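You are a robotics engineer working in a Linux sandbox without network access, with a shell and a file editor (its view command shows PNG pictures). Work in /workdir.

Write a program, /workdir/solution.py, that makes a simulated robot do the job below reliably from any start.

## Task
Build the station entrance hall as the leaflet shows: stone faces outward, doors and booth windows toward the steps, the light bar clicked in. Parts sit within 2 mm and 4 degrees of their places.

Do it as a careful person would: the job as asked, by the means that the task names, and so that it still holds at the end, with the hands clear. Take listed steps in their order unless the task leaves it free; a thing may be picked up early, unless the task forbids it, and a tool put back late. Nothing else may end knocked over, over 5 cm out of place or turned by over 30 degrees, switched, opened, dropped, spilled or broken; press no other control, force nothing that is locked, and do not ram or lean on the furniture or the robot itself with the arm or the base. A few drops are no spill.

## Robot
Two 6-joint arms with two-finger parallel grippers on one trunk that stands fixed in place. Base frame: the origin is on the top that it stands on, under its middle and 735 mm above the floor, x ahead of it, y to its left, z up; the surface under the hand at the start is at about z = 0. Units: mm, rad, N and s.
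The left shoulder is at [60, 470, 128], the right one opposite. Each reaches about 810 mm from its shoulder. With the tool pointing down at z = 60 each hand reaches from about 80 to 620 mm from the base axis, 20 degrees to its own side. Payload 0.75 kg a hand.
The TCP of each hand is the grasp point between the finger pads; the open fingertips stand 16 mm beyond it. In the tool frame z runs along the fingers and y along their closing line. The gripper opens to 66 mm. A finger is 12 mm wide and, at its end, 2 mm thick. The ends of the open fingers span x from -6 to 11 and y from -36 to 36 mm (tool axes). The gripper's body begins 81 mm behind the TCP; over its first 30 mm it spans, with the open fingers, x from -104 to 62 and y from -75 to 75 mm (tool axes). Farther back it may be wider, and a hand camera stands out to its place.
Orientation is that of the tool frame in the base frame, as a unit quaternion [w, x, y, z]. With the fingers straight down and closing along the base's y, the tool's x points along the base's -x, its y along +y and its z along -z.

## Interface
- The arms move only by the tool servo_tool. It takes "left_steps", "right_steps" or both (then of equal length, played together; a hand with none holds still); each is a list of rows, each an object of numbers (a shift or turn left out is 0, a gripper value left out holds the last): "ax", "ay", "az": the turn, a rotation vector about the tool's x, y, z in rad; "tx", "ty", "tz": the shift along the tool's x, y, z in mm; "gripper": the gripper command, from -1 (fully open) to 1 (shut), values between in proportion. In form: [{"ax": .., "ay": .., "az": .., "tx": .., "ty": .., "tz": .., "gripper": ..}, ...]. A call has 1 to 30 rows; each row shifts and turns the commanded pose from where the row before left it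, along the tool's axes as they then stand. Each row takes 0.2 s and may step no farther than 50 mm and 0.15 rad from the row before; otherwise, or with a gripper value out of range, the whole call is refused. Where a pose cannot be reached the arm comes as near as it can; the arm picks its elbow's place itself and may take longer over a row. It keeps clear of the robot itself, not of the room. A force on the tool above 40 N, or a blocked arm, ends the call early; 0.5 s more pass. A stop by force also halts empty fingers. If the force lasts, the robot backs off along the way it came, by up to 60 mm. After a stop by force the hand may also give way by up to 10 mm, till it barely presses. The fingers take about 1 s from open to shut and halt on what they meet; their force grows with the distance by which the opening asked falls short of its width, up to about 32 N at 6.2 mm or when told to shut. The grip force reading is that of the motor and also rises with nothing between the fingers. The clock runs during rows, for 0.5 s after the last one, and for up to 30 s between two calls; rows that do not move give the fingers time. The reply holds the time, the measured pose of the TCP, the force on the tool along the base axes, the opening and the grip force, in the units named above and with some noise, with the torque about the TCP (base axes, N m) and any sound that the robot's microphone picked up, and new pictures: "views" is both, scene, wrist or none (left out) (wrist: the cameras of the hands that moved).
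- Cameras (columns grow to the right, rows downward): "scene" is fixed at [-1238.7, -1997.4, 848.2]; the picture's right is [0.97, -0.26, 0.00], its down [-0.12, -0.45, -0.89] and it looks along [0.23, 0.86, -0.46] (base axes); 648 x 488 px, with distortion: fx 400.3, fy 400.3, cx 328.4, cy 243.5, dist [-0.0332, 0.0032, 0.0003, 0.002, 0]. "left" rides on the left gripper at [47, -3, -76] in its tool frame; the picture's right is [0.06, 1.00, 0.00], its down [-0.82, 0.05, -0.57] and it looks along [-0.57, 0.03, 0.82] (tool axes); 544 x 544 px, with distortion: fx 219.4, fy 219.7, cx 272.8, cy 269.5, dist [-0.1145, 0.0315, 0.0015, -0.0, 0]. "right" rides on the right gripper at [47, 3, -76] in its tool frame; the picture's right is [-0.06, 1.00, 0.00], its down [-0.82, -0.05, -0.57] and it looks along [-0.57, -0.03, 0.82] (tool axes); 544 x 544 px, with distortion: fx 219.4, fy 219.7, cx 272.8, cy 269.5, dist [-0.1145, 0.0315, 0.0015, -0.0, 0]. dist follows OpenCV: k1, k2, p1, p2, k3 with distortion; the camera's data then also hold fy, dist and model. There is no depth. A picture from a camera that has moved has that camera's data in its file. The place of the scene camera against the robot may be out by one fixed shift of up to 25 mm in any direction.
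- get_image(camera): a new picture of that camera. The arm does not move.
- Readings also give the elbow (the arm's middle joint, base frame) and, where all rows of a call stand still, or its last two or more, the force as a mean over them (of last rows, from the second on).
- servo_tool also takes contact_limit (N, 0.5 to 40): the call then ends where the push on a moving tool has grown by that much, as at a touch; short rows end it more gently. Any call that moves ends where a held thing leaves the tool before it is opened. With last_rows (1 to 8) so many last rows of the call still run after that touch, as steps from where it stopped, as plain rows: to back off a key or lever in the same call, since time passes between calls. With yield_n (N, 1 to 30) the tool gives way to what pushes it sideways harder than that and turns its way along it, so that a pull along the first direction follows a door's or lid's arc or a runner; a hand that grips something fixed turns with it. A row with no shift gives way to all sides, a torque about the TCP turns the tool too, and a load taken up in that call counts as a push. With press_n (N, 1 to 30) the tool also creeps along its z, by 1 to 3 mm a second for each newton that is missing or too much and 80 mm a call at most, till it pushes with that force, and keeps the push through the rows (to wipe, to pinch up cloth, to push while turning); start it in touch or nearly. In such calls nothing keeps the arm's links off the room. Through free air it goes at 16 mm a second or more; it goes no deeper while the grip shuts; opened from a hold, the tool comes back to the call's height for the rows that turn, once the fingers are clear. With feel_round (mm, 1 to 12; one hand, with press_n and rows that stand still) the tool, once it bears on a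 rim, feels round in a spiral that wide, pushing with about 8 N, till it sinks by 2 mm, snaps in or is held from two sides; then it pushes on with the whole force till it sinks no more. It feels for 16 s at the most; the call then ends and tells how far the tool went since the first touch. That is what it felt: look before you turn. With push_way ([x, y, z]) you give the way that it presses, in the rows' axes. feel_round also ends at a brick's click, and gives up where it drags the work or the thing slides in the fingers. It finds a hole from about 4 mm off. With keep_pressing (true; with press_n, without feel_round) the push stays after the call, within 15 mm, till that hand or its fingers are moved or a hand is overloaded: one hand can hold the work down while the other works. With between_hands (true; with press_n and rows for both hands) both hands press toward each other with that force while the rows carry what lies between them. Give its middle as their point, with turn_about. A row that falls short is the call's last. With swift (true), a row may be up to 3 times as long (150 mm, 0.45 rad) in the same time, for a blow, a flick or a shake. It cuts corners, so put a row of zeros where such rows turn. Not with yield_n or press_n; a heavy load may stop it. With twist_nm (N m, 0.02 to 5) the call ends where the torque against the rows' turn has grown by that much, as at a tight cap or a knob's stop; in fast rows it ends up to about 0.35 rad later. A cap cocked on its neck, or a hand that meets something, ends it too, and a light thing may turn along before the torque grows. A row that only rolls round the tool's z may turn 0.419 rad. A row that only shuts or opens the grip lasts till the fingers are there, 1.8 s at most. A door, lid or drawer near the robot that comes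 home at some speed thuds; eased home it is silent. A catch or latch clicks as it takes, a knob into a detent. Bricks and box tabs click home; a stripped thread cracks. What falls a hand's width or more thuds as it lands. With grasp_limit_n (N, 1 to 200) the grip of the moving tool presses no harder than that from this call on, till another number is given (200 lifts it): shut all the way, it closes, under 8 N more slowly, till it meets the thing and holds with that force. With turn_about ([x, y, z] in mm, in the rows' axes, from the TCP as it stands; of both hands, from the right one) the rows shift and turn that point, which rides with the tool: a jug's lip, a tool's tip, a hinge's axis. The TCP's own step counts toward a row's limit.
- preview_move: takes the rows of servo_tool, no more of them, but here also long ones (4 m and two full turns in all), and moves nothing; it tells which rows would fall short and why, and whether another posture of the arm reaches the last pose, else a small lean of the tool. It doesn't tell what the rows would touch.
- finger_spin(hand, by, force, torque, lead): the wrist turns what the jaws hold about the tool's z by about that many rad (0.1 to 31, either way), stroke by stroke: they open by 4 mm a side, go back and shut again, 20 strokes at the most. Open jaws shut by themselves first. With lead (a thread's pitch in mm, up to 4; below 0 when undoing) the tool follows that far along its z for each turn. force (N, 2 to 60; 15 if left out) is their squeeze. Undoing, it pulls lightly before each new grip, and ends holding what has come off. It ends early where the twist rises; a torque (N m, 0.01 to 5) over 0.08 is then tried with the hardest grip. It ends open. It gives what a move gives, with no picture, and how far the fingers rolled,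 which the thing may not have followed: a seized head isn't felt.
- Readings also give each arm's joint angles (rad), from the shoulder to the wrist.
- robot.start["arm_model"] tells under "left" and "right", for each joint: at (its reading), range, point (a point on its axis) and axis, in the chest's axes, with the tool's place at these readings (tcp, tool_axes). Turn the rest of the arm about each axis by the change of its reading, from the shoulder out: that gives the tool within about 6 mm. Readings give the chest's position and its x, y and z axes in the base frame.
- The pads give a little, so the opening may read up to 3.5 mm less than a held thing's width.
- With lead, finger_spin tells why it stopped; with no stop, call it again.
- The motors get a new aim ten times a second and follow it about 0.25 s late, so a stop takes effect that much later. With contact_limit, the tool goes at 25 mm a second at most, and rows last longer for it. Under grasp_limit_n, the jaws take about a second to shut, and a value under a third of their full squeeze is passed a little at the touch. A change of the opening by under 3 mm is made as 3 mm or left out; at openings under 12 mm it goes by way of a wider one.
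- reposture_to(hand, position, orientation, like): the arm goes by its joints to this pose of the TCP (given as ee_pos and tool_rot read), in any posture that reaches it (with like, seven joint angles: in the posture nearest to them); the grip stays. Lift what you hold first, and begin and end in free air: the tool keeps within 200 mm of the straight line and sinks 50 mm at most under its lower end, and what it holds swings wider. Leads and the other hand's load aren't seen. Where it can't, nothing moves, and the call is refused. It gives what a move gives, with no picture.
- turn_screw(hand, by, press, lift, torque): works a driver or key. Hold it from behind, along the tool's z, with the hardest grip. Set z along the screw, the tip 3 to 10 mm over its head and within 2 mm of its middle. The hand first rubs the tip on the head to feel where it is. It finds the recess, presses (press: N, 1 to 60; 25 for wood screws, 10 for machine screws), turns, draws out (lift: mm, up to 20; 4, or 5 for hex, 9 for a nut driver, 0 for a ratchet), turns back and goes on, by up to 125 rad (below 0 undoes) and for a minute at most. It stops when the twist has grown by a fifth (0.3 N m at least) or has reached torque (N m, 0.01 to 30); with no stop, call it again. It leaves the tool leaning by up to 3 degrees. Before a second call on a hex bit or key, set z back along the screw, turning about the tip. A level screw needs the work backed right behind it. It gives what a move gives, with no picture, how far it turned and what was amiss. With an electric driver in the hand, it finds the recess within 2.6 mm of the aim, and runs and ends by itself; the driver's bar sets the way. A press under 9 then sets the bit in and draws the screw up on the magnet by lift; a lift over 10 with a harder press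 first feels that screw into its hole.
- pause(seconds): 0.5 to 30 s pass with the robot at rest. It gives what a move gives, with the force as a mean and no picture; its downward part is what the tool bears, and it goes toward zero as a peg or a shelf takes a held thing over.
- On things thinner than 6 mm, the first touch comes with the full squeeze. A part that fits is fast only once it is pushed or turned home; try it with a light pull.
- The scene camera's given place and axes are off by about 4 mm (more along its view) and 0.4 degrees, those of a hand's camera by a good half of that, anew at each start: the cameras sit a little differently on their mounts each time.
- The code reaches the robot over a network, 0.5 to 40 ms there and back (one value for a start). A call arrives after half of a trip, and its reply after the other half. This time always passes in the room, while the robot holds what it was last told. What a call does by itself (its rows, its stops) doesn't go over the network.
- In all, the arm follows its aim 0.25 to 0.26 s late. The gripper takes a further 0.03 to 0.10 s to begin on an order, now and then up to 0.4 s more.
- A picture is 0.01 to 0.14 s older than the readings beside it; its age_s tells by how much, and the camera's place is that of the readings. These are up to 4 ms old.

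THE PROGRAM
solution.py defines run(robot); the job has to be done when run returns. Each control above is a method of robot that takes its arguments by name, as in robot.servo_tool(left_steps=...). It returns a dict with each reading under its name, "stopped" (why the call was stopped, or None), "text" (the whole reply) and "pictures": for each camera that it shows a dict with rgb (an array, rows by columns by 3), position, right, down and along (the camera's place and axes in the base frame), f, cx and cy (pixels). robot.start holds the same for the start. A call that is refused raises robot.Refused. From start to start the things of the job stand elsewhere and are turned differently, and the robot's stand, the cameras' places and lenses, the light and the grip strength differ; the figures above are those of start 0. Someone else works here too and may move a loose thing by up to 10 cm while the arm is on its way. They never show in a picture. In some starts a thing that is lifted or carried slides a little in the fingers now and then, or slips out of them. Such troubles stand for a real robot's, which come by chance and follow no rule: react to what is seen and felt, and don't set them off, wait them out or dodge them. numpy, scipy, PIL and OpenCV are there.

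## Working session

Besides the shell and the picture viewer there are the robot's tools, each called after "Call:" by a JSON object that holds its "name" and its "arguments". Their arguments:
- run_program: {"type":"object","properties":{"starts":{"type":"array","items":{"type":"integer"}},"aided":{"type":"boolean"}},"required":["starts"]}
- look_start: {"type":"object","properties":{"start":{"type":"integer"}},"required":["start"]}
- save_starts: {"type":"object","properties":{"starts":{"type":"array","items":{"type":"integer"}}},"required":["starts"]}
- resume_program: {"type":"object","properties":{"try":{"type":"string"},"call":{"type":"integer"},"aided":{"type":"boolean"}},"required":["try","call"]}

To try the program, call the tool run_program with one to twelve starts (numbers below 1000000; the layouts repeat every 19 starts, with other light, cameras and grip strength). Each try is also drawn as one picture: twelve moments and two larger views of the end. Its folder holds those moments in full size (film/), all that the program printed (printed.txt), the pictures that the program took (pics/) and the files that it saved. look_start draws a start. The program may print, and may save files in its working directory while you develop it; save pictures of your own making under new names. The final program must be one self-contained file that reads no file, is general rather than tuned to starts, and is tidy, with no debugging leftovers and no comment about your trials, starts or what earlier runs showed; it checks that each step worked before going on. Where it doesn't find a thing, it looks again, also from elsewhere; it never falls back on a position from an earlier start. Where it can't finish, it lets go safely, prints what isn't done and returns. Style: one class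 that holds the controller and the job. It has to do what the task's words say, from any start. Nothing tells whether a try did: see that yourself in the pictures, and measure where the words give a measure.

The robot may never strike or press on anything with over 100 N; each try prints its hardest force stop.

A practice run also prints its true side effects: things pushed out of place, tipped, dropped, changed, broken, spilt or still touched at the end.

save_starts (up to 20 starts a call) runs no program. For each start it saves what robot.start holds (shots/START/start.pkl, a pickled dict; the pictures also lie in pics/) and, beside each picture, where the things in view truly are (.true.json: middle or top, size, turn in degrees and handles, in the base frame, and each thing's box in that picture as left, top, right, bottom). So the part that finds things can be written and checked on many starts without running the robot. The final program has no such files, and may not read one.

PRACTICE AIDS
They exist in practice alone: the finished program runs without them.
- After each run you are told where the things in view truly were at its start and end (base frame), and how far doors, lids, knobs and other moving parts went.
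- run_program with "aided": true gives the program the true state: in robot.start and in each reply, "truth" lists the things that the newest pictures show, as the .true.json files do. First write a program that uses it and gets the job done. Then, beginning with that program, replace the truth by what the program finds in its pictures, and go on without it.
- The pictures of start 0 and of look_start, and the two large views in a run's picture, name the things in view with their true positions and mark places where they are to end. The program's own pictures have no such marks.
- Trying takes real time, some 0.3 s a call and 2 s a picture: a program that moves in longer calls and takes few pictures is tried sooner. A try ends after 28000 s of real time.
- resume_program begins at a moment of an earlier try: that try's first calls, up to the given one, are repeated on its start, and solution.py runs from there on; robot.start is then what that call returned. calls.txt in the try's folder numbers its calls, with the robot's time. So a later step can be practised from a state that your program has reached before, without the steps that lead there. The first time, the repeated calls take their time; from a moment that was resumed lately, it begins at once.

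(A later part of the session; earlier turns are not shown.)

```bash
cd /workdir && cat src/h_survey.py src/j_job.py
```

```text
    # ---- looking

    def other(self, arm):
        return self.left if arm is self.right else self.right

    def go_home(self, arm):
        home = self.readings_for(arm, HOMES[arm.name])
        return np.abs(home - arm.q).max() < 0.1 or self.travel(arm, home)

    def park(self, arm):
        if not self.go_home(arm):
            raise Trouble(f'the {arm.name} arm has no clear way back')

    def look(self, arm, target, distances, bearing=None, slants=(0, 20, 40), apart=(), blockers=()):
        """A view of the target from a free place that is apart from others, or None."""
        self.park(self.other(arm))
        for q, place in self.viewpoints(arm, target, distances, bearing, slants):
            sightline = (target - place) / np.linalg.norm(target - place)
            hidden = cast(blockers, place, sightline[None])[0][0] < sightline @ (target - place)
            if not hidden and nearness(place, apart) > 90 and self.room(arm, [q])[0] > 12 and self.travel(arm, q):
                view = self.snap(arm)
                if self.plate is not None:
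                    self.register(view)
                return view
        return None

    def calibrate(self, arm, need):
        """Looks at the plate from several sides, till the arm's errors are known."""
        looks = CALIBRATION_LOOKS[arm.name]
        for tries, (bearing, slant, distance) in enumerate(looks * 2):
            if tries >= len(looks) and sum(fix[0] is arm for fix in self.fixes) >= need:
                break
            distances = distance + 35 * (tries >= len(looks)) + np.array([0, 40, 90])
            view = self.look(arm, self.plate.T[:3, 3], distances, bearing * DEG, (slant, slant + 15))
            self.views += [view] * (view is not None)
        if sum(fix[0] is arm for fix in self.fixes) < need:
            raise Trouble(f'the {arm.name} camera cannot be set against the plate')

    def set_up(self):
        """Finds the plate, calibrates both arms on it, and finds the parts."""
        for x, y in PLATE_LOOKS:
            view = self.look(self.right, np.array([x, y, 0]), (380, 340), 0) if self.plate is None else None
            if view is not None:
                self.find_plate(view)
        if self.plate is None:
            raise Trouble('the base plate is not in sight')
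        self.calibrate(self.right, 6)
        self.survey(self.right, 0)
        self.calibrate(self.left, 3)
        for thing in [thing for thing in self.things if thing.merit < 0.6]:
            self.inspect(thing)
        if self.missing():
            self.survey(self.left, 0)
        self.keep_out = []

    def follow_board(self):
        """Finds the work board again after it has been pushed, and takes along all that stands on it."""
        centre, known = self.plate.T[:3, 3], [self.plate] + [thing for thing in self.things if thing.done]
        view = self.look(self.right, centre, (340, 380, 300), self.random.uniform(0, 2), (10, 25))
        if view is None:
            raise Trouble('the base plate is not in sight')
        slack = lever(centre, view.prior) * (7, 7, 0, 0, 0, 2 * DEG)
        info, trials = np.linalg.inv(np.linalg.inv(view.info) + slack @ slack.T), []
        for x, y in product((0, -14, 14, -28, 28), repeat=2):
            T = shifted(view.prior, (x, y, 0))
            trials.append(Record(**dict(vars(view), T=T, prior=T, info=info)))
            fit(trials[-1:], known, self.scenery + self.things)
        best = max(trials, key=lambda trial: trial.share)
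        if best.share < 0.5:
            raise Trouble('the base plate is not found again')
        T = view.prior @ inverse(best.T) @ self.plate.T
        shift = upright(*T[:2, 3], centre[2], heading(T)) @ inverse(self.plate.T)
        for thing in self.scenery[len(ROOM):] + [thing for thing in self.things if self.floor(thing.T[None, :3, 3])]:
            thing.T = shift @ thing.T
        for thing in known:
            thing.place = shift @ thing.place
        self.views, self.adrift = [], False

    def missing(self):
        """The shapes of the parts that are not accounted for, the largest first."""
        forms = [s.form for s in STEPS]
        for thing in self.things:
            del forms[[form is thing.shape for form in forms].index(True)]
        return sorted(forms, key=lambda form: -form.skin.areas.sum())

    def survey(self, arm, turn):
        """Looks over an arm's side of the table, and takes in the missing parts that show."""
        for x, y, bearing in SURVEYS[arm.name]:
            view = self.look(arm, np.array([x, y, 0]), (280, 320, 370), (bearing + turn) * DEG)
            self.views += [view] * (view is not None)
        self.take_in(self.views)

    def take_in(self, views):
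        for view in views:
            digest(view, self.scenery + self.things)
        for least in (SURE, self.standard):
            for form in self.missing():
                thing = self.locate(views, form, least, None, self.mirages.get(form.name, []))
                if thing is not None:
                    self.things.append(thing)
                    for view in views:
                        paint(view, [thing])

    def forget(self, thing):
        self.things = [other for other in self.things if other is not thing]

    def close_views(self, thing):
        """Two views of a part from close by: low ones of a tall part, and one at the booth's front or back."""
        form, views, tall = thing.shape, [], abs(thing.T[2, 2]) * thing.shape.high[2] > 60
        middle = carry(thing.T, form.middle)
        distances = np.array([130, 170, 220]) + 0.6 * max(form.high) + 40 * tall
        arms = sorted(self.arms, key=lambda arm: nearness(middle, SHOULDER[arm.name]) - 120 * (arm is self.right))
        for arm, slants in ((arms[0], (40, 20, 0) if tall or form is BOOTH else (10, 30, -15)),
                            (arms[0], (30, -20, 10, 50) if tall else (-15, 10, 30, 50)), (arms[1], (30, 10, 50))):
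            if len(views) < 2:
                face = thing.T[:3, 1] * np.sign(thing.T[:3, 1] @ (middle - SHOULDER[arm.name]))
                bearing = np.arctan2(face[1], face[0]) if form is BOOTH and not views else None
                view = self.look(arm, middle, distances, bearing, slants, [v.T[:3, 3] for v in views],
                                 [other for other in self.things if other is not thing])
                views += [view] * (view is not None)
        return views

    def inspect(self, thing):
        """Looks at a loose part from close by; returns it as it is found now, or None."""
        form, views = thing.shape, self.close_views(thing)
        self.forget(thing)
        for view in views:
            digest(view, self.scenery + self.things)
        found = self.locate(views, form, self.standard - 0.1 * (thing.merit > 0.55), thing.T) if views else None
        if found is None and views:
            found = self.locate(views, form, self.standard)
        if found is None:
            self.mirages.setdefault(form.name, []).append(carry(thing.T, form.middle))
        else:
            if found.T[:3, 1] @ thing.T[:3, 1] < -0.9 and ('wall' in form.name or found.front < thing.front):
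                found.T = found.T @ HALF_TURN
            found.front = max(found.front, thing.front)
            self.things.append(found)
        return found

    def loose(self, form):
        """A loose part of this shape, just seen from close by; the table is searched for it if need be."""
        searches = [(arm, turn) for turn in (0, 50, -50) for arm in self.arms]
        while True:
            for _ in range(3):
                things = [thing for thing in self.things if thing.shape is form and not thing.done]
                if things:
                    thing = min(things, key=lambda t: (t.racked, nearness(t.T[:3, 3], self.plate.T[:3, 3])))
                    thing = thing if thing.racked else self.inspect(thing)
                    if thing is not None:
                        thing.racked = False
                        return thing
            if not searches:
                self.mirages, self.standard = {}, max(self.standard - 0.05, 0.3)
                raise Trouble(f'the {form.name} is not in sight')
            arm, turn = searches.pop(0)
            self.views = self.views[-8:] * (len(searches) < 5)
            self.survey(arm, turn)

    # ---- the job

    def pending(self):
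        return [step for step in STEPS if all(thing.done is not step for thing in self.things)]

    def step_for(self, form):
        return next(step for step in self.pending() if step.form is form)

    def scene_at(self, form):
        """The other parts as they will stand when the turn of this shape has come."""
        index = [step is self.step_for(form) for step in STEPS].index(True)
        return ([body(step.form, self.plate.T @ site_of(step), done=step) for step in STEPS[:index]]
                + [thing for thing in self.things if any(thing.shape is step.form for step in STEPS[index + 1:])])

    def back_off(self, arm):
        """Draws the hand up out of a tight spot, as straight as the arm can."""
        T = self.tool(arm)
        cramped = nearness(T[:3, 3], SHOULDER[arm.name]) < 230
        for up, back in ((25, -8 * cramped), (25, 12), (25, -15), (12, 25)):
            goal = shifted(T, Z * up + inward(arm.name, T) * back)
            if self.straight(arm, T, goal, 8) is not None:
                self.glide(arm, goal, 8)
                break

    def recover(self):
        """After a trouble: puts down what is still held, and takes both hands out of the way."""
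        for arm in self.arms:
            if arm.held is not None and arm.held.done:
                self.release(arm)
            if arm.held is not None and arm.opening < 0.55 * arm.width:
                arm.held.T, arm.held = self.landed(arm.held.shape, arm.held.T), None
            if arm.held is None and arm.opening < 40:
                self.grip(arm, arm.opening + 2 * FINGER_GAP + 3)
            if self.room(arm, [arm.q])[0] < 10:
                self.back_off(arm)
        for arm in self.arms:
            if arm.held is not None:
                self.park(self.other(arm))
                places = (T for rest in [UPRIGHT] + rests_of(arm.held.shape) for T in self.spare_places(arm.held, rest)
                          if self.access(arm, arm.held, T, arm.grip) < EASY
                          and self.readings_for(arm, shifted(T, Z * 28) @ inverse(arm.hold)) is not None)
                self.set_down(arm, next(places, arm.origin) if self.go_home(arm) else arm.origin)
        self.park(self.left)

    def fetch(self, thing, early=False):
        """Takes up a part and returns its place; or sets it on a spare one, as always if early, and returns None."""
        form = thing.shape
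        self.park(self.left)
        goals = turns_of(form, self.plate.T @ site_of(self.step_for(form)))
        for arm, grip, T, final in islice(self.plans(thing, goals, self.scene_at(form) if early else None), 200):
            if self.grasp(arm, thing, grip):
                if self.bring(arm, shifted(self.tool(arm) @ arm.hold, Z * HOVER)):
                    self.release(arm)
                    raise Trouble(f'the {form.name} does not come up')
                if not final:
                    self.set_down(arm, T)
                return T if final else None
        if not early:
            self.reserve /= 2
            self.unblock(thing)
        raise Trouble(f'no grip was found for the {form.name}')

    def unblock(self, thing):
        """Sets aside the loose part that is most in the way of a grip on the thing."""
        near = []
        for other in self.things:
            distance = nearness(carry(thing.T, thing.shape.middle), cloud([other]))
            if other is not thing and not other.done and distance < 110:
                frees = self.handy(thing, thing.T, [third for third in self.things if third is not other])
                near.append((distance - 110 * frees, other))
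        for _, other in sorted(near, key=lambda pair: pair[0])[:1]:
            found = other if other.racked else self.inspect(other)
            if found is not None:
                found.racked = False
                self.fetch(found, early=True)

    def make_way(self, form):
        """Brings out a part of the upper storeys if the walls would shut it in."""
        if any(not self.handy(thing, thing.T, self.scene_at(form)) and self.handy(thing, thing.T)
               for thing in self.things if thing.shape is form):
            self.fetch(self.loose(form), early=True)

    def install(self):
        """Sets in the part for the first open step; False if it has only been brought nearer."""
        if self.adrift:
            self.follow_board()
        for thing in self.things:
            if thing.done and thing.doubted and any(step.form is FRAME for step in self.pending()):
                self.verify(thing)
        step = self.pending()[0]
        base = next(thing for thing in [self.plate] + self.things if thing.shape is step.base)
        place = self.fetch(self.loose(step.form))
        if place is not None:
            self.seat(step, base, place)
        self.reserve, self.standard, self.mirages = RESERVE, FAIR, {}
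        return place is not None

    def straighten(self, bound):
        """Checks that the upper storeys stand over the plate; if not, leads them back by the roof and returns False."""
        views = [self.look(arm, self.plate.T[:3, 3] + Z * 80, (300, 340, 390), bearing * DEG, (40, 55))
                 for arm, bearings in ((self.left, (-90, -45)), (self.right, (-10, 40, 90))) for bearing in bearings]
        self.sights([view for view in views if view is not None], False)
        storeys = [next(thing for thing in self.things if thing.shape is form) for form in (FRAME, ROOF, TURRET, DOME)]
        if max(np.linalg.norm(offset(thing.T, thing.place)[:2]) for thing in storeys) < bound:
            return True
        arm, roof = self.right, storeys[1]
        grips = [(grip.cost + self.access(arm, roof, roof.T, grip), grip) for grip in grips_of(ROOF) if grip.cost < 1]
        for cost, grip in sorted(grips, key=lambda pair: pair[0]):
            if cost < np.inf and self.grasp(arm, roof, grip):
                arms = self.watch(roof.T)
                self.gauge_held(arm, arms, True)
                self.centre(arm, arms)
                self.release(arm)
                break
        return False

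    def persist(self, tries, task, *args):
        """Repeats a task while it runs into trouble or returns False, clearing up before each try."""
        for _ in range(tries):
            try:
                self.recover()
                if task(*args) is not False:
                    return True
            except (Trouble, ValueError, self.robot.Refused) as trouble:
                print(f'Setback: {trouble}.')
        return False

    def build(self):
        if self.persist(3, self.set_up):
            for step in STEPS * 2:
                if site_of(step)[2, 3] > 0:
                    self.persist(1, self.make_way, step.form)
            for _ in STEPS * 2:
                if not self.pending() or not self.persist(12, self.install):
                    break
            if not self.pending() and not any(self.persist(2, self.straighten, bound) for bound in (1.1, 1.4, 1.8)):
                print('Not done: the upper storeys stand off the middle of the plate.')
        self.persist(3, self.park, self.right)
        for step in self.pending():
            print(f'Not done: the {step.form.name} is not in its place.')


def run(robot):
    Builder(robot).build()
```

```bash
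cd /workdir && cat src/i_handle.py
```

```text
    # ---- choosing a grip

    def way_in(self, arm, T, grip):
        """The readings from above down to a grip on a part at T, or None."""
        G = T @ inverse(grip.hold)
        if not points_down(G):
            return None
        up = Z - G[2, 1] * G[:3, 1]
        path = [self.readings_for(arm, shifted(G, up * height)) for height in (0, 13, 26, HOVER)]
        return None if any(q is None for q in path) else path[::-1]

    def access(self, arm, thing, T, grip, later=None):
        """What it costs to have the hand at a grip on the thing at T; infinite where it can't be.

        With later, the parts are taken to stand as they do in that list.
        """
        path = self.way_in(arm, T, grip)
        if path is None:
            return np.inf
        limbs = [self.limbs(arm, q, grip.opening) for q in path]
        fingers, rest = (np.array([cloud(bodies[k]) for bodies in limbs]) for k in (slice(1, 3), slice(0, 4, 3)))
        obstacles = self.obstacles(arm, thing, later)
        low = [b for b in obstacles if carry(b.T, b.shape.box)[:, 2].max() < PLATE_TOP + 3 and not hasattr(b, 'done')]
        if clearance(fingers[-1:], low)[0] < 0.8:
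            return np.inf
        beside = clearance(fingers, [b for b in obstacles if all(b is not floor for floor in low)]).min()
        above = clearance(rest, obstacles).min() if beside > 2 else 0
        stretch, roll = max(0.7 - path[0][2], 0), abs(T[2, :3] @ grip.hold[1, :3])
        return 6 / beside + 20 / above + 4 * stretch + 3 * roll if above > 5 else np.inf

    def obscurity(self, thing, T, grip, later):
        """How much of a part's foot would be hidden from the camera of the right hand that holds it at T."""
        eye = carry(T @ inverse(grip.hold), self.eye(self.right)[:3, 3])
        ways = carry(T, thing.shape.box[::2] + Z * 9) - eye
        lengths = np.linalg.norm(ways, axis=1)
        bodies = [body(thing.shape, T)] + [other for other in later or self.things if other is not thing]
        return np.mean(cast(bodies, eye, ways / lengths[:, None])[0] < lengths - 1)

    def spare_places(self, thing, rest, later=None):
        """Poses with the rotation rest, turned about z, in which a thing would stand free on the floor."""
        form = thing.shape
        spots = np.mgrid[130:461:22.0, -560:101:22.0, 0:1].reshape(3, -1).T
        spots[:, 2] = self.floor(spots)
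        obstacles = [b for b in self.scenery + self.things + (later or [])
                     if b is not thing and b.shape is not ROOM[0] and b.shape is not MAT_BOARD]
        poses = np.array([shifted(frame(spot, R), -R @ form.middle)
                          for R in (spin(Z * yaw) @ rest for yaw in np.arange(0, 360, 30) * DEG) for spot in spots])
        poses = self.grounded(form, poses)
        outlines = form.probes[::len(form.probes) // 60 + 1]
        clouds = outlines @ poses[:, :3, :3].transpose(0, 2, 1) + poses[:, None, :3, 3]
        floors = np.concatenate([self.floor(clouds + 8 * v) for v in (X, -X, Y, -Y)], 1)
        room = clearance(clouds, obstacles, 45.0) * (np.ptp(floors, axis=1) == 0)
        faint = (floors[:, 0] == 0) * ('wall' in form.name or form is COLUMN)  # these hardly show against the table
        order = np.argsort(nearness(poses[:, :3, 3], (220, -230, 0)) / 8 - room + 60 * faint
                           + self.random.uniform(0, 12, len(room)))
        return poses[order[room[order] > 14]]

    def tipped(self, form, T, grip):
        """An upright pose, tipped a little if that lets the hand stand steeper; a squat part rights itself from it."""
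        G = T @ inverse(grip.hold)
        pitch = np.arcsin(np.cross(Z, G[:3, 2]) @ G[:3, 1])
        if abs(pitch) < 30 * DEG or T[2, 2] < 0.9 or form.high[2] > 45:
            return T
        return self.grounded(form, spun(T[None], np.sign(pitch) * 12 * DEG * G[None, :3, 1], form))[0]

    def handy(self, thing, T, later=None):
        """Whether one of the hands has an easy grip on the thing at T."""
        return any(grip.cost + self.access(arm, thing, T, grip, later) < EASY
                   for arm in self.arms for grip in grips_of(thing.shape) if grip.cost < EASY - 1)

    def plans(self, thing, goals, later=None):
        """Ways to bring a thing to one of the goals, or else nearer: arm, grip, pose, and whether it is a goal.

        With later, its turn is still to come, and it is only brought to where it can be had among these parts.
        """
        grips, ends, starts = grips_of(thing.shape), {}, {}

        def end(grip):
            if id(grip) not in ends:
                costs = [(self.access(self.right, thing, T, grip, later), T) for T in goals]
                if thing.shape is COLUMN:
                    costs = [(cost + self.obscurity(thing, T, grip, later), T) for cost, T in costs]
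                ends[id(grip)] = min(costs, key=lambda pair: pair[0])
            return ends[id(grip)]

        def start(arm, grip):
            if (arm.name, id(grip)) not in starts:
                starts[arm.name, id(grip)] = self.access(arm, thing, thing.T, grip)
            return starts[arm.name, id(grip)]

        def ranked(costed, lot):
            found = ((cost + grip.cost, grip) for cost, grip in costed if cost < np.inf)
            while batch := sorted(islice(found, lot), key=lambda pair: pair[0]):
                yield from (grip for _, grip in batch)

        fine = [grip for grip in grips if grip.cost < 4]
        for grip in ranked(((start(self.right, g) + end(g)[0], g) for g in fine
                            if not later and start(self.right, g) < np.inf), 16):
            yield self.right, grip, end(grip)[1], True
            starts['right', id(grip)] = np.inf
        sides = [thing.T[:3, :3]] + rests_of(thing.shape) if thing.T[2, 2] < 0.9 else []
        if nearness(thing.T[:3, 3], self.deposits) < 15:
            sides = sides[::-1]
        for choosy, rest in product((True, False), [UPRIGHT] + sides):
            facing = [grip for grip in grips if points_down(frame(R=rest) @ inverse(grip.hold))]
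            nexts = ([g for g in facing if g.cost < 4 and points_down(inverse(g.hold))] if rest[2, 2] < 0.5
                     else list(islice(ranked(((end(g)[0], g) for g in fine), 24), 8)))
            places = self.spare_places(thing, rest, later)
            for arm in self.arms:
                self.park(self.other(arm))
                placeless = 0
                for grip in ranked(((start(arm, g), g) for g in facing), 10):
                    pairs = ((T, self.tipped(thing.shape, T, grip)) for T in places)
                    for T, drop in islice((pair for pair in pairs if self.way_in(arm, pair[1], grip)), 120):
                        if self.access(arm, thing, drop, grip) < EASY and (
                                not choosy or any(self.access(self.right, thing, T, g, later) < 2 for g in nexts)):
                            yield arm, grip, drop, False
                            starts[arm.name, id(grip)] = np.inf
                            break
                    else:
                        placeless += 1
                        if placeless == 10:
                            break

    # ---- handling

    def check_grip(self, arm):
        if arm.opening < 0.55 * arm.width:
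            raise Trouble(f'the {arm.held.shape.name} has left the fingers')

    def bring(self, arm, T, step=10, **options):
        """Takes the held part straight to T; returns why the robot stopped early, if it did."""
        stopped = self.glide(arm, T @ inverse(arm.hold), step, **options)
        self.check_grip(arm)
        return stopped

    def settle(self, arm, T, bounds):
        """Leads the empty hand to T till it rests within one of these bounds in turn; False if it never does."""
        for bound in bounds:
            self.glide(arm, T, 10, rest=1)
            if arm.force[2] > BUMP:
                self.back_off(arm)
                raise Trouble('a finger has met something')
            if np.linalg.norm(offset(self.tool(arm), T)[:3]) < bound:
                return True
        return False

    def sight_grip(self, arm, thing, grip, trust):
        """Looks at a thing that is about to be taken; returns the tool's pose for the grip."""
        view, level, was, share = self.snap(arm), thing.T[2, 2] > 0.9999, thing.T, thing.share
        self.refine([view], thing, trust * tightness((2, 2, 0.7), (0.05, 0.05, 2) if level else 2.5))
        if thing.share < (max(share - 0.1, 0.5) if np.linalg.norm(offset(thing.T, was)[:3]) > 4.5 else 0.22):
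            raise Trouble(f'the {thing.shape.name} is no longer where it was')
        return thing.T @ inverse(grip.hold)

    def grasp(self, arm, thing, grip):
        """Shuts the fingers on a thing; False if the hand finds no way to it."""
        path = self.way_in(arm, thing.T, grip)
        self.park(self.other(arm))
        if abs(arm.opening - grip.opening) > 0.5:
            self.grip(arm, grip.opening)
        if not self.travel(arm, path[0], path[1:]):
            return False
        G = self.sight_grip(arm, thing, grip, 1)
        for height, bounds in ((27, (2, 2.5, 3, 3.5)), (13, (3, 4))):
            self.settle(arm, shifted(G, (Z - G[2, 1] * G[:3, 1]) * height), bounds)
        G = self.sight_grip(arm, thing, grip, 4)
        if not self.settle(arm, G, (1.3, 1.3, 1.6, 2, 2.5, 3, 3.5, 4)):
            raise Trouble(f'the hand does not come to rest at the {thing.shape.name}')
        for sink in (1.5, 2.5, 3.5) * (thing.shape is BAR):  # so flat a part is taken as deep as the floor allows
            if offset(self.tool(arm), G)[2] > -0.4:
                self.glide(arm, shifted(G, -Z * sink), 3, rest=1, touching=True)
        hold = inverse(self.tool(arm)) @ thing.T
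        self.grip(arm, 0, grasp_limit_n=SQUEEZES.get(thing.shape.name, 200))
        if not -6 < arm.opening - grip.width < 2.5 or arm.opening < 2:
            raise Trouble(f'the fingers did not get hold of the {thing.shape.name}')
        arm.held, arm.hold, arm.width, arm.grip = thing, squared(hold, grip), arm.opening, grip
        arm.seen, arm.origin = inverse(self.eye(arm)) @ arm.hold, thing.T
        return True

    def slide(self, arm):
        """How far the held part is from where the pads should have it."""
        return np.linalg.norm(carry(arm.hold @ inverse(arm.grip.hold), PAD_MIDDLE) - PAD_MIDDLE)

    def sights(self, views, learn=True):
        """These views, set against the plate and the placed parts, whose poses are measured anew."""
        placed = [thing for thing in self.things if thing.done]
        for thing in placed:
            thing.prior, thing.info = thing.place, SOCKET_SLACK if thing.base is self.plate else STOREY_SLACK
        fit(views, [self.plate] + placed, self.scenery + self.things)
        for thing in placed:
            thing.info = None
            thing.doubted |= thing.shape.high[2] > 90 and thing.count > 20 and thing.share < 0.38
        for view in views:
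            if learn and view.count > 50 and view.share > 0.55:
                self.learn(view)
            view.prior, view.info = view.T, np.linalg.inv(view.spread + 0.2 * MODEL_NOISE)
        return views

    def gauge(self, thing, views, close, wide):
        """Measures a thing: close to where it should be, or else within the wide spread; returns the views."""
        form, others = thing.shape, self.scenery + [other for other in self.things if other is not thing]

        def attempt(T, info):
            trial = body(form, T, info, views=[Record(**vars(view)) for view in views])
            trial.lines = fit(trial.views, [trial], others)
            return trial

        def vary(parents, scale):
            return jittered(parents, np.linalg.inv(wide) * (0.4 * scale) ** 2, self.random)

        for view in views:
            digest(view, others)
        tries, T = [attempt(thing.T, close), attempt(thing.T, wide)], thing.T
        for _ in range(4 if len(views) > 1 else 0):
            last, T = T, evolve(vary(np.tile(T, (800, 1, 1)), 3.5),
                                lambda poses, thin: evidence(views, form, poses, thin)[0], vary, 8)
            tries.append(attempt(T, close))
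            if np.linalg.norm(offset(T, last)[:3]) < 8 or tries[0].share > 0.65:
                break
        if len(views) > 2:
            tries += [attempt(T, 4 * wide) for T in vary(np.tile(thing.T, (12, 1, 1)), 2.5)]
        poses = np.array([trial.T for trial in tries])
        gains, areas = evidence(views, form, poses)
        self.trials = tries, gains / (areas.mean() + 1)
        slides = np.array([offset(T, thing.T) for T in poses])
        sunk = np.maximum(-1 - clearance(np.array([carry(T, form.probes) for T in poses]), others, 1.0), 0)
        merits = ([trial.share for trial in tries] + 0.08 * gains / (areas.mean() + 1) - 0.04 * sunk
                  - 0.004 * np.minimum((slides @ wide * slides).sum(1), 15))
        merits[0] += 0.03 if len(views) > 1 else 0.2
        best = tries[merits.argmax()]
        thing.T, thing.share = best.T, best.share
        return best.views

    def play(self, arm, info):
        """The covariance of the held part's pose, from the tightness of its pinch in the tool's axes."""
        T = self.tool(arm)
        pads = lever(carry(T, PAD_MIDDLE), arm.held.T) @ np.kron(np.eye(2), T[:3, :3])
        return pads @ np.linalg.inv(info) @ pads.T

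    def gauge_held(self, arm, arms, touching=False, twice=False):
        """Measures how a part lies between the pads, where it can slide and pivot; False if it doesn't show.

        Where the result is in doubt, or if asked to, the left camera looks a second time from elsewhere.
        """
        thing, earlier = arm.held, []
        while True:
            views = self.sights([self.snap(each) for each in arms], not touching) + earlier
            if len(arms) > 1 and max(view.share for view in views) < 0.35:
                self.adrift = True
                raise Trouble('the plate is no longer where it was')
            thing.T = views[0].T @ inverse(self.eye(arm)) @ squared(self.eye(arm) @ arm.seen, arm.grip)
            camera, corners = lever(views[0].T[:3, 3], thing.T), carry(thing.T, thing.shape.box)
            camera = camera @ np.linalg.inv(views[0].info) @ camera.T
            eye = self.gauge(thing, views, *(np.linalg.inv(self.play(arm, info) + camera) for info in (FIRM, SLID)))[0].T
            doubt = twice or thing.share < 0.42 or np.abs(carry(thing.T, thing.shape.box) - corners).max() > 3
            if len(views) != 2 or not doubt or self.watch(self.tool(arm) @ arm.hold, views[1:]) is not self.arms:
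                break
            earlier = views[1:]
        if thing.share > FAINT:
            arm.hold, arm.seen = inverse(self.tool(arm)) @ thing.T, inverse(eye) @ thing.T
        thing.T = self.tool(arm) @ arm.hold
        return thing.share > FAINT

    def watch(self, T, earlier=()):
        """Brings the left camera to where it tells most about the part in the right hand, once that is at T.

        It keeps away from where earlier views were taken. Returns the arms whose cameras see the part.
        """
        thing, spots = self.right.held, []
        others = self.scenery + [other for other in self.things if other is not thing]
        low = (self.straight(self.right, self.tool(self.right), T @ inverse(self.right.hold)) or [self.right.q])[-1]

        def insight(view):
            line = outline(view, body(thing.shape, T), others)
            J = leverage(line, line.thing)
            return J.T * line.span @ J

        known = np.linalg.inv(self.play(self.right, SLID)) + sum(map(insight, [self.blank(self.right, low), *earlier]))
        weights = np.r_[1, 1, 0.3, 0, 0, thing.shape.high[0] ** 2]
        for q, place in self.viewpoints(self.left, carry(T, thing.shape.middle * (1, 1, 0.5)),
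                                        (240, 280, 340, 420), None, (35, 50, 65), range(-80, 81, 20)):
            view = self.blank(self.left, q, low)
            room = min(self.room(self.left, [q])[0], clearance(cloud(view.screens[:4])[None], view.screens[4:])[0])
            if room > 28 and nearness(place, [each.T[:3, 3] for each in earlier]) > 90:
                spots.append((np.diag(np.linalg.inv(known + insight(view))) @ weights, q))
        for _, q in sorted(spots, key=lambda spot: spot[0])[:6]:
            if self.travel(self.left, q):
                return self.arms
        return [self.right]

    def carry_to(self, arm, T):
        q = self.readings_for(arm, T @ inverse(arm.hold))
        if q is None or not (self.travel(arm, q) or self.go_home(arm) and self.travel(arm, q)):
            raise Trouble(f'there is no clear way for the {arm.held.shape.name}')
        self.check_grip(arm)

    def release(self, arm):
        """Eases the arm, opens the fingers and draws them off upward."""
        self.send(arm, [arm.q + FRICTION_MIDDLE])
        self.grip(arm, arm.grip.opening)
        arm.held = None
        self.glide(arm, shifted(self.tool(arm), Z * 30), 8)

    def set_down(self, arm, T):
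        self.carry_to(arm, shifted(T, Z * 28))
        self.gauge_held(arm, [arm])
        self.bring(arm, shifted(T, Z * 5), rest=1)
        self.bring(arm, shifted(T, -Z * 2), 3, rest=1, touching=True)
        arm.held.T = self.grounded(arm.held.shape, arm.held.T[None])[0]
        self.deposits.append(arm.held.T[:3, 3])
        self.release(arm)

    def peck(self, arm, goal, depth, lead, shy):
        """Feels lightly for the seat with the held part; True once its foot is well past the rim.

        The aim leads the goal sideways by lead, which is adjusted to the miss. Coming up, the part draws back by shy.
        """
        for push in (1.5, 3.2, 4.6):
            self.bring(arm, shifted(goal, Z * (depth - push) + lead), rest=1, touching=True)
            miss = offset(arm.held.T, goal)[:3]
            if miss[2] < depth - 2.3:
                return True
            if arm.force[2] > 5.5 or (np.abs(miss[:2]).max() > 1.3 and miss[2] > depth - 0.7):
                break
        lead[:2] = np.clip(lead - 0.25 * miss, -1.5, 1.5)[:2]
        self.bring(arm, shifted(goal, Z * (depth + 3) + lead + shy))
        return False

    def press(self, arm, forces):
        """Bears straight down with these forces in turn, till a snap is heard, and eases off; True after a snap."""
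        start, (T, points, axes) = self.tool(arm), chain(arm.name, arm.q)
        J = jacobian(points, axes, T[:3, 3])
        give = -J[2] / STIFFNESS
        aim, heard = arm.q + FRICTION_MIDDLE + FRICTION_BAND * np.clip(give / 0.0003, -1, 1), []
        for force in forces:
            stopped = self.send(arm, [aim + give * force], rest=2)
            heard.append('snap' in self.reply['text'] or 'click' in self.reply['text'])
            if stopped or any(heard[:-1]):
                break
            aim = aim - 0.6 * np.linalg.solve(J, offset(self.tool(arm), start) * (1, 1, 0, 1, 1, 1))
        self.send(arm, [arm.q + FRICTION_MIDDLE + 0.5 * give], rest=1)
        return any(heard)

    def seat(self, step, base, place):
        """Sets the part in the right hand into its place on the base, shy of a close neighbour, and lets it go."""
        arm, thing = self.right, self.right.held
        thing.base, thing.place, clicked = base, place, step.form is not BAR

        def goal(height=0):
            return shifted(base.T @ inverse(base.place) @ place, Z * height)

        def home(aside, above):
            miss = misfit(step.form, thing.T, goal())
            return clicked and thing.share > FAINT and miss[0] < aside and miss[1] < above and miss[2] < 4

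        def check(twice=False):
            if not self.gauge_held(arm, arms, twice=twice) or self.slide(arm) > MOST_SLIDE:
                raise Trouble(f'the {step.form.name} does not sit well in the fingers')

        entries = [shifted(goal(step.depth + 22), base.T[:3, 1] * aside) for aside in (0, -9, 9)]
        shafts = [np.vstack([carry(T, thing.shape.probes) + Z * up for up in (-16, 30, 75)]) for T in entries]
        entry = entries[clearance(np.array(shafts), self.obstacles(arm), 5.0).argmax()]
        self.carry_to(arm, entry)
        arms = self.watch(goal(step.depth + 4))
        check()
        self.bring(arm, shifted(entry, -Z * 16))
        lead, shy = 0.6 * inward(arm.name, goal()), offset(entry, entries[0])[:3] / 8
        for count, aside in enumerate(PECKS):
            self.bring(arm, shifted(goal(step.depth + 4), shy), rest=1)
            check(count % 3 == 2)
            aside = aside + shy * max(-aside @ shy, 0) / 2.5
            if any(self.peck(arm, shifted(goal(), aside), step.depth, lead, shy) for _ in range(2)):
                self.bring(arm, goal(), 3, touching=True)
                clicked |= self.press(arm, [4] if clicked else range(4, 34, 4))
                self.gauge_held(arm, arms, True)
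                if home(3, 3):
                    break
                self.bring(arm, shifted(thing.T, Z * (step.depth + 4)))
                check()
        else:
            raise Trouble(f'the {step.form.name} does not go into its place')
        if base is not self.plate and step.form is not DOME or step.form is FRAME:
            self.centre(arm, arms)
        self.release(arm)
        thing.T = goal()
        views = self.gauge(thing, self.sights([self.snap(each) for each in arms]), tightness(0.7, 0.7), tightness(3, 4))
        if step.form is BOOTH and marks(views, thing)[0] < -0.5:
            thing.T, thing.front = thing.T @ HALF_TURN, 3
        if not home(2.5, 2.2):
            raise Trouble(f'the {step.form.name} has not stayed in its place')
        thing.done, thing.doubted = step, False

    def verify(self, thing):
        """Looks again at a wall or column that no longer shows in its place; a knocked one counts as loose."""
        step, thing.done, thing.doubted, thing.T = thing.done, False, False, thing.place
        self.gauge(thing, self.sights(self.close_views(thing)), SOCKET_SLACK, tightness(2, (12, 12, 2)))
        aside, above, tilt = misfit(thing.shape, thing.T, thing.place)
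        if thing.share < 0.35 or aside > 3 or above > 3 or tilt > 4:
            raise Trouble(f'the {step.form.name} has been knocked')
        thing.done = step

    def centre(self, arm, arms):
        """The upper storeys sway on the walls and columns: leads them back over the plate by the held part."""
        thing = arm.held
        for _ in range(4):
            if misfit(thing.shape, thing.T, thing.place)[0] < 0.8:
                break
            self.bring(arm, shifted(thing.place, Z * offset(thing.T, thing.place)[2]), rest=1)
            self.gauge_held(arm, arms, True)
```

```bash
cd /workdir && cat src/a_geometry.py src/c_steps.py src/f_plan.py
```

```text
"""Builds the model station entrance hall with two soft arms and their hand cameras.

The parts are known by their shapes and are found by fitting these shapes to the
pictures. The base plate anchors the frame in which the arms are calibrated.
"""
from itertools import islice, product
from types import SimpleNamespace as Record

import cv2
import numpy as np
from scipy.spatial import ConvexHull
from scipy.spatial.transform import Rotation

# ------------------------------------------------------------------ geometry

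DEG = np.pi / 180
X, Y, Z = np.eye(3)


def frame(p=(0, 0, 0), R=np.eye(3)):
    T = np.eye(4)
    T[:3, :3], T[:3, 3] = R, p
    return T


def inverse(T):
    return frame(-T[:3, 3] @ T[:3, :3], T[:3, :3].T)


def carry(T, points):
    return np.asarray(points) @ T[:3, :3].T + T[:3, 3]


def skew(v):
    return np.array([[0, -v[2], v[1]], [v[2], 0, -v[0]], [-v[1], v[0], 0]])


def spin(v):
    """The rotation matrix of a rotation vector."""
    angle = np.sqrt(np.dot(v, v)) + 1e-12
    K = skew(v) / angle
    return np.eye(3) + np.sin(angle) * K + (1 - np.cos(angle)) * K @ K


def nudge(T, x):
    """T shifted by x[:3] and turned about its own origin by x[3:], in world axes."""
    return frame(T[:3, 3] + x[:3], spin(x[3:]) @ T[:3, :3])


def offset(A, B):
    """The nudge that takes B to A."""
    return np.r_[A[:3, 3] - B[:3, 3], Rotation.from_matrix(A[:3, :3] @ B[:3, :3].T).as_rotvec()]


def lever(centre, T):
    """The matrix that turns a nudge about the centre into a nudge of T."""
    return np.block([[np.eye(3), -skew(T[:3, 3] - centre)], [np.zeros((3, 3)), np.eye(3)]])


def shifted(T, v):
    return frame(T[:3, 3] + v, T[:3, :3])


def upright(x, y, z, yaw=0):
    return frame((x, y, z), spin(Z * yaw))


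HALF_TURN = upright(0, 0, 0, np.pi)


def heading(T):
    return np.arctan2(T[1, 0], T[0, 0])


def nearness(points, places):
    """Each point's distance from the nearest of the places, as seen from above."""
    gaps = np.asarray(points)[..., None, :2] - np.reshape(places, (-1, 3))[:, :2]
    return np.linalg.norm(gaps, axis=-1).min(-1, initial=np.inf)


def tightness(mm, degrees):
    """The information matrix of a pose that is known to within these spreads."""
    return np.diag(np.r_[np.ones(3) / mm, np.ones(3) / degrees / DEG] ** 2)


def downward(yaw, pitch=0):
    """A tool that points down, its camera on the side opposite to yaw, leaning toward yaw."""
    return spin(Z * yaw) @ spin(-Y * pitch) @ np.diag([-1.0, 1, -1])


# ---------------------------------------------------------------- kinematics

HANDS = ('right', 'left')
SHOULDER = {'left': np.array([60, 470, 128.0]), 'right': np.array([60, -470, 128.0])}
JOINT_SIGNS = {'left': np.array([-1, 1, 1, -1, 1, -1]), 'right': np.ones(6)}
UPPER_ARM, FOREARM, HAND = np.array([59.75, 0, 300.03]), 300.0, 199.73
# Poses are chosen within the easy range of the joints; a move that is under way may use the full one.
EASY_RANGE = np.array([(-2.6, -1.2, 0.36, -2.9, 0.2, -3.0), (2.6, 1.2, 2.9, 2.9, 2.15, 3.0)])
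FULL_RANGE = np.array([(-3.0, -1.7, 0.27, -3.04, 0.05, -3.04), (3.0, 1.215, 3.05, 3.04, 2.19, 3.04)])
LINK_WEIGHTS = (7.8, 8.8, 8.8)
FRICTION_MIDDLE = np.array([0, -0.35, 0.25, 0, 0, 0]) * DEG
FRICTION_BAND = np.array([0.28, 0.65, 0.5, 0.25, 0.25, 0.3]) * DEG


def chain(hand, q):
    """The tool's pose, and a point on and the direction of each joint's axis."""
    R1 = spin(Z * q[0])
    R2 = R1 @ spin(Y * q[1])
    R3 = R2 @ spin(Y * q[2])
    R4 = R3 @ spin(Z * q[3])
    R6 = R4 @ spin(Y * q[4]) @ spin(Z * q[5])
    shoulder = SHOULDER[hand]
    elbow = shoulder + R2 @ UPPER_ARM
    wrist = elbow + R3[:, 2] * FOREARM
    return (frame(wrist + R6[:, 2] * HAND, R6),
            np.array([shoulder, shoulder, elbow, wrist, wrist, wrist]),
            np.array([Z, R1[:, 1], R1[:, 1], R3[:, 2], R4[:, 1], R6[:, 2]]))


def jacobian(points, axes, at):
    return np.vstack([np.cross(axes, at - points).T, axes.T])


def joints_of(hand, T):
    """The elbow-up joint angles of a tool pose, or None beyond the arm's length."""
    w = T[:3, 3] - HAND * T[:3, 2] - SHOULDER[hand]
    upper, crook = np.linalg.norm(UPPER_ARM), np.arctan2(UPPER_ARM[0], UPPER_ARM[2])
    c = (w @ w - upper ** 2 - FOREARM ** 2) / (2 * upper * FOREARM)
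    if abs(c) > 1:
        return None
    bend = np.arccos(c)
    q1 = np.arctan2(w[1], w[0])
    q2 = (np.arctan2(np.hypot(w[0], w[1]), w[2]) - crook
          - np.arctan2(FOREARM * np.sin(bend), upper + FOREARM * c))
    M = (spin(Z * q1) @ spin(Y * (q2 + bend + crook))).T @ T[:3, :3]
    return np.array([q1, q2, bend + crook, np.arctan2(M[1, 2], M[0, 2]),
                     np.arccos(np.clip(M[2, 2], -1, 1)), np.arctan2(M[2, 1], -M[2, 0])])


def inward(hand, T):
    """The level direction from a pose to the arm's shoulder."""
    way = (SHOULDER[hand] - T[:3, 3]) * (1, 1, 0)
    return way / np.linalg.norm(way)


def gravity_torques(hand, q):
    T, points, axes = chain(hand, q)
    centres = ((points[1] + points[2]) / 2, (points[2] + points[3]) / 2, points[3] + T[:3, 2] * 100)
    levers = np.cross(Z, axes)
    return sum(weight / 1000 * ((points - centre) * levers).sum(1) * (np.arange(6) <= last)
                for weight, centre, last in zip(LINK_WEIGHTS, centres, (1, 2, 5)))




# ----------------------------------------------------------- grips and steps

FINGER_GAP, HOVER = 6.0, 40.0
ASKEW = 35 * DEG  # a small part turns this far into fingers that have no room to meet it squarely
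UPRIGHT, SIDES = np.eye(3), [spin(v * np.pi / 2) for v in (X, Y, -X, -Y)]
PAD = np.mgrid[-3:8.1:1.5, 0:1, 3.5:16:1.5].reshape(3, -1).T
PAD_MIDDLE = np.array([2.5, 0, 11])
# Where a part may be pinched: point, closing axes, width, the tips' reach past the point, cost.
PINCHES = {
    'bench': [((0, 0, 10), [X], 35, 3.5, 0), ((0, 0, 5.5), [Y], 14, 3.5, 4)],
    'booth': [((0, 0, 30), [X], 32, 6, 0), ((0, 0, 30), [Y], 20, 6, 0.5),
              ((0, 0, 16), [X], 30, 5, 2), ((0, 0, 16), [Y], 18, 5, 2)],
    'window wall': [((0, 0, 84), [Y], 7, 7, 0)],
    'door wall': [((0, 0, 84), [Y], 7, 7, 0)],
    'side wall': [((0, 0, 84), [Y], 7, 7, 0), ((0, 0, 70), [X], 46, 3, 4)],
    'column': [((0, 0, 86), [X, Y], 12, 6, 0), ((0, 0, 60), [spin(Z * k * 45 * DEG) @ X for k in range(4)], 12, 6, 4)],
    'ceiling frame': [((0, -14, 12), [Y], 16, 6, 0)],
    'light bar': [((x, 0, 5), [Y], 13, 3, abs(x) / 14) for x in (0, -58, 58)],
    'roof': [((0, 0, 38), [X, Y], 32, 6, 0)],
    'turret': [((0, 0, 30), [X, Y], 28, 6, 0), ((0, 0, 17), [X, Y], 24, 6, 0.5)],
    'dome': [((0, 0, 8), [spin(Z * k * 15 * DEG) @ X for k in range(12)], 24, 4, 0),
             ((0, 0, 8.4), [spin(Z * k * 30 * DEG) @ (0.8, 0, 0.6) for k in range(12)], 27.5, 4, 1)]}


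def grips_of(form):
    """The ways to hold a part, the handiest first; hold is the part's pose in the tool's frame."""
    if hasattr(form, 'grips'):
        return form.grips
    grips = []
    for point, axes, width, reach, cost in PINCHES[form.name]:
        pads = np.vstack([PAD + Y * side * (width / 2 - 1.5) for side in (-1, 1)])
        for axis, pitch, side, less in product(axes, np.arange(-180, 180, 10) * DEG, (1, -1), (0, 2.5, 5)):
            along = spin(axis * pitch) @ (axis * axis[2] - Z) / np.sqrt(1 - axis[2] ** 2)
            R = np.c_[np.cross(side * axis, along), side * axis, along]
            G = frame(point - R @ (2.5, 0, 16 - reach + less), R)
            if (gap(form, carry(G, pads)) < 0).sum() < 12:
                continue
            turnable = max(form.high) < 45 and axis is Y and abs(pitch) < 0.4
            for askew in (0, -1, 1)[:1 + 2 * turnable]:
                H, opening = upright(0, 0, 0, askew * ASKEW) @ G, min(width + 2 * FINGER_GAP + 14 * abs(askew), 66)
                palm, *fingers = (gap(form, cloud([b])).min() for b in hand_bodies(H, opening))
                if palm > 6 and min(fingers) > 2:
                    awkward = 3 * min(abs(pitch), 1) ** 2 + 0.6 * less + 6 * abs(askew)
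                    grips.append(Record(hold=inverse(H), point=np.array(point), axis=side * axis, width=width,
                                        opening=opening, cost=cost + awkward))
    # Where the hand has no room over a small part, it stands aside and one finger sweeps the part to the middle.
    small = form.high[2] < 45 and form.high[1] < 20
    for grip, side in product([grip for grip in grips if small and grip.cost < 6], (-1, 1)):
        hold = shifted(grip.hold, Y * side * (33 - grip.width / 2 - FINGER_GAP))
        grips.append(Record(**dict(vars(grip), hold=hold, opening=66, cost=grip.cost + 7)))
    form.grips = sorted(grips, key=lambda grip: grip.cost)
    return form.grips


def rests_of(form):
    """The rotations in which a part stands firm, other than upright."""
    sizes = np.abs(SIDES) @ (form.high - form.low)
    return [R for R, size in zip(SIDES, sizes) if size[2] < 3 * size.min()]


def points_down(G):
    """Whether a tool comes from high enough, with its jaws level enough, to work on the table."""
    return G[2, 2] < -0.45 and abs(G[2, 1]) < 0.5


def squared(hold, grip):
    """A part's pose in the tool's frame once the flat pads have centred and squared it."""
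    R = spin(np.cross(hold[:3, :3] @ grip.axis, Y)) @ hold[:3, :3]
    return frame(carry(hold, grip.point) * (1, 0, 1) - R @ grip.point, R)


def step(form, base, x, y, z, yaw=0, depth=SOCKET_DEPTH):
    """A part's place on the part below it; it enters its seat by depth."""
    return Record(form=form, base=base, place=upright(x, y, z, yaw * DEG), depth=depth)


STEPS = ([step(BENCH, PLATE, x, 18, -5) for x in (44.1, -44.1)]
         + [step(BOOTH, PLATE, 0, 30, -5), step(WINDOW_WALL, PLATE, 0, 50.1, -5, 180),
            step(SIDE_WALL, PLATE, -80.3, 18, -5, -90), step(SIDE_WALL, PLATE, 80.3, 18, -5, 90),
            step(DOOR_WALL, PLATE, 0, -14.2, -5)]
         + [step(COLUMN, PLATE, x, -48.3, -5) for x in COLUMN_XS[::-1]]
         + [step(FRAME, PLATE, 0, 0, 95, depth=6), step(BAR, FRAME, 0, 19, 6.6, depth=10.7),
            step(ROOF, FRAME, 0, 0, 17.3, depth=4.7), step(TURRET, ROOF, 0, 0, 38.3, depth=5.5),
            step(DOME, TURRET, 0, 0, 36.4, depth=6.6)])


def site_of(step):
    """A step's place in the plate's frame."""
    below = [other for other in STEPS if other.form is step.base]
    return site_of(below[0]) @ step.place if below else step.place


def turns_of(form, T):
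    return [T @ upright(0, 0, 0, 2 * np.pi * k / form.turns) for k in range(form.turns)]


def misfit(form, T, goal):
    """How far a part's foot is beside its goal at most, how far above it, and its tilt in degrees."""
    foot = form.box[::2] * (1, 1, 0) * (form is not DOME)
    way = carry(T, foot) - carry(goal, foot)
    return np.abs(way @ goal[:3, :2]).max(), way[:, 2].max(), np.arccos(min(T[:3, 2] @ goal[:3, 2], 1)) / DEG
    # ---- planning

    def limbs(self, arm, q, opening):
        """The hand and the forearm as bodies, at these readings."""
        B = self.shoulder_error(arm)
        T, points, axes = chain(arm.name, q + self.joint_error(arm, q))
        forearm = frame(points[3], np.c_[np.cross(axes[4], axes[3]), axes[4], axes[3]])
        return hand_bodies(B @ T, opening) + [body(LOWER_ARM, B @ forearm)]

    def obstacles(self, arm, but=None, things=None):
        other = self.other(arm)
        return (self.scenery + self.keep_out + self.limbs(other, other.q, other.opening)
                + [thing for thing in things or self.things if thing is not but and thing is not arm.held])

    def room(self, arm, path, sag=0):
        """The clearance of the arm, and of what it holds even if that slides down by sag, at these readings."""
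        clouds = []
        for q in path:
            bodies = self.limbs(arm, q, arm.opening)
            load = carry(bodies[0].T @ arm.hold, arm.held.shape.probes) if arm.held else np.zeros((0, 3))
            clouds.append(np.vstack([cloud(bodies), load, load[::2] - Z * sag]))
        return clearance(np.array(clouds), self.obstacles(arm))

    def leg(self, arm, a, b, margin, sag):
        """Readings from one stop to the next, closer together where it is tight; None if it is too tight.

        From an end to a stop above it the tool only has to keep its clearance, and if the arm is long enough,
        it rises before it bends aside.
        """
        path = np.linspace(a.q, b.q, int(np.abs(b.q - a.q) @ JOINT_LEVERS / 22) + 2)
        if a.end is b.end:
            rise = a.rise + b.rise
            bend = [self.readings_for(arm, shifted(a.end, rise * (t ** 2.5, t ** 2.5, t)), FULL_RANGE)
                    for t in np.linspace(0, 1, int(np.abs(rise).sum() / 9) + 2)]
            if all(q is not None for q in bend):
                path = np.array(bend[::-1] if a.rise.any() else bend)
        moves = np.abs(np.diff(path, axis=0))
        way = np.r_[0, np.cumsum(moves @ JOINT_LEVERS)] * (a.end is not b.end)
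        need = np.minimum(margin, np.minimum(a.room + 0.15 * way, b.room + 0.15 * (way[-1] - way)) - 1.5)
        if len(path) > 3 and (self.room(arm, path[3::6], sag) < need[3::6]).any():
            return None
        room = self.room(arm, path, sag)
        if (room < need).any():
            return None
        times = np.maximum(moves @ JOINT_LEVERS / np.clip(3 * room[1:], 20, 75), moves.max(1) / 0.14)
        times = np.r_[0, np.cumsum(times + 1e-6)]
        ticks = np.linspace(0, times[-1], int(times[-1]) + 2)[1:]
        return list(np.array([np.interp(ticks, times, joint) for joint in path.T]).T) + [b.q]

    def routes(self, arm, start, goal, margins, sag):
        """Clear ways between two sets of readings, by way of stops above them; roomy and short ones first."""
        ends, legs = [], {}
        for q in (start, goal):
            T = self.tool(arm, q)
            backs = (0, 70, 150) if nearness(T[:3, 3], SHOULDER[arm.name]) > 270 else (0, -40, -100)
            rises = [Z * up + inward(arm.name, T) * back for up, back in product((25, 70, 120, 190), backs)]
            stops = [Record(q=q, rise=0 * Z, end=T)]
            vias = [self.readings_for(arm, shifted(T, rise)) for rise in rises]
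            stops += [Record(q=via, rise=rise, end=T) for rise, via in zip(rises, vias)
                      if via is not None and np.abs(via - q).max() < 1.5]
            for stop, room in zip(stops, self.room(arm, [stop.q for stop in stops], sag)):
                stop.room = room
            ends.append([stop for stop in stops if stop.q is q or stop.room > 8])
        ways = [[ends[0][0], a, b, ends[1][0]] for a, b in product(*ends)]
        ways.sort(key=lambda way: (np.abs(np.diff([stop.q for stop in way], axis=0)) @ JOINT_LEVERS).sum())
        for margin, way in product(margins, ways):
            pairs = {(id(a), id(b), margin): (a, b, margin) for a, b in zip(way, way[1:]) if a is not b}
            for key in sorted(pairs, key=lambda key: key not in legs):
                if key not in legs:
                    legs[key] = self.leg(arm, *pairs[key], sag)
                if legs[key] is None:
                    break
            else:
                yield [q for key in pairs for q in legs[key]]

    def allowed(self, arm, path):
        """Whether the robot finds that this path from here keeps clear of its own body."""
        picks = np.unique((np.linspace(0, 1, 28) ** 1.3 * (len(path) - 1)).round().astype(int))
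        poses = [chain(arm.name, path[i] + FRICTION_MIDDLE)[0] for i in picks]
        poses = [shifted(T, inward(arm.name, T) * min(1.5 * i, self.reserve)) for i, T in enumerate(poses)]
        rows = self.rows(arm, poses, 20)
        try:
            return 'every row is in reach' in self.robot.preview_move(**{arm.name + '_steps': rows})['text']
        except self.robot.Refused:
            return True

    def travel(self, arm, goal, then=()):
        """Takes the arm to these readings by a clear way; False if there is none."""
        demands = [(MARGINS, SAG), ((8, 4), 0)] if arm.held else [(MARGINS, 0)]
        for path in islice((path for demand in demands for path in self.routes(arm, arm.q, goal, *demand)), 3):
            if self.allowed(arm, path + list(then)):
                if self.follow(arm, path):
                    raise Trouble('the arm was stopped on its way: ' + self.reply['stopped'])
                return True
        return False

    def viewpoints(self, arm, target, distances, bearing, slants, turns=(0, -40, 40, -80, 80, -130, 130)):
        """Readings from which the hand's camera sees the target, with the camera's place."""
        toward = np.arctan2(*(target - SHOULDER[arm.name])[1::-1])
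        for distance, slant, turn in product(distances, slants, turns):
            R = downward((toward if bearing is None else bearing) + turn * DEG, slant * DEG)
            sight = np.array([0, -0.55, 1]) / np.hypot(0.55, 1)
            T = frame(target - R @ carry(self.eye(arm), sight * distance), R)
            q = self.readings_for(arm, T)
            if q is not None:
                yield q, carry(T, self.eye(arm)[:3, 3])
```

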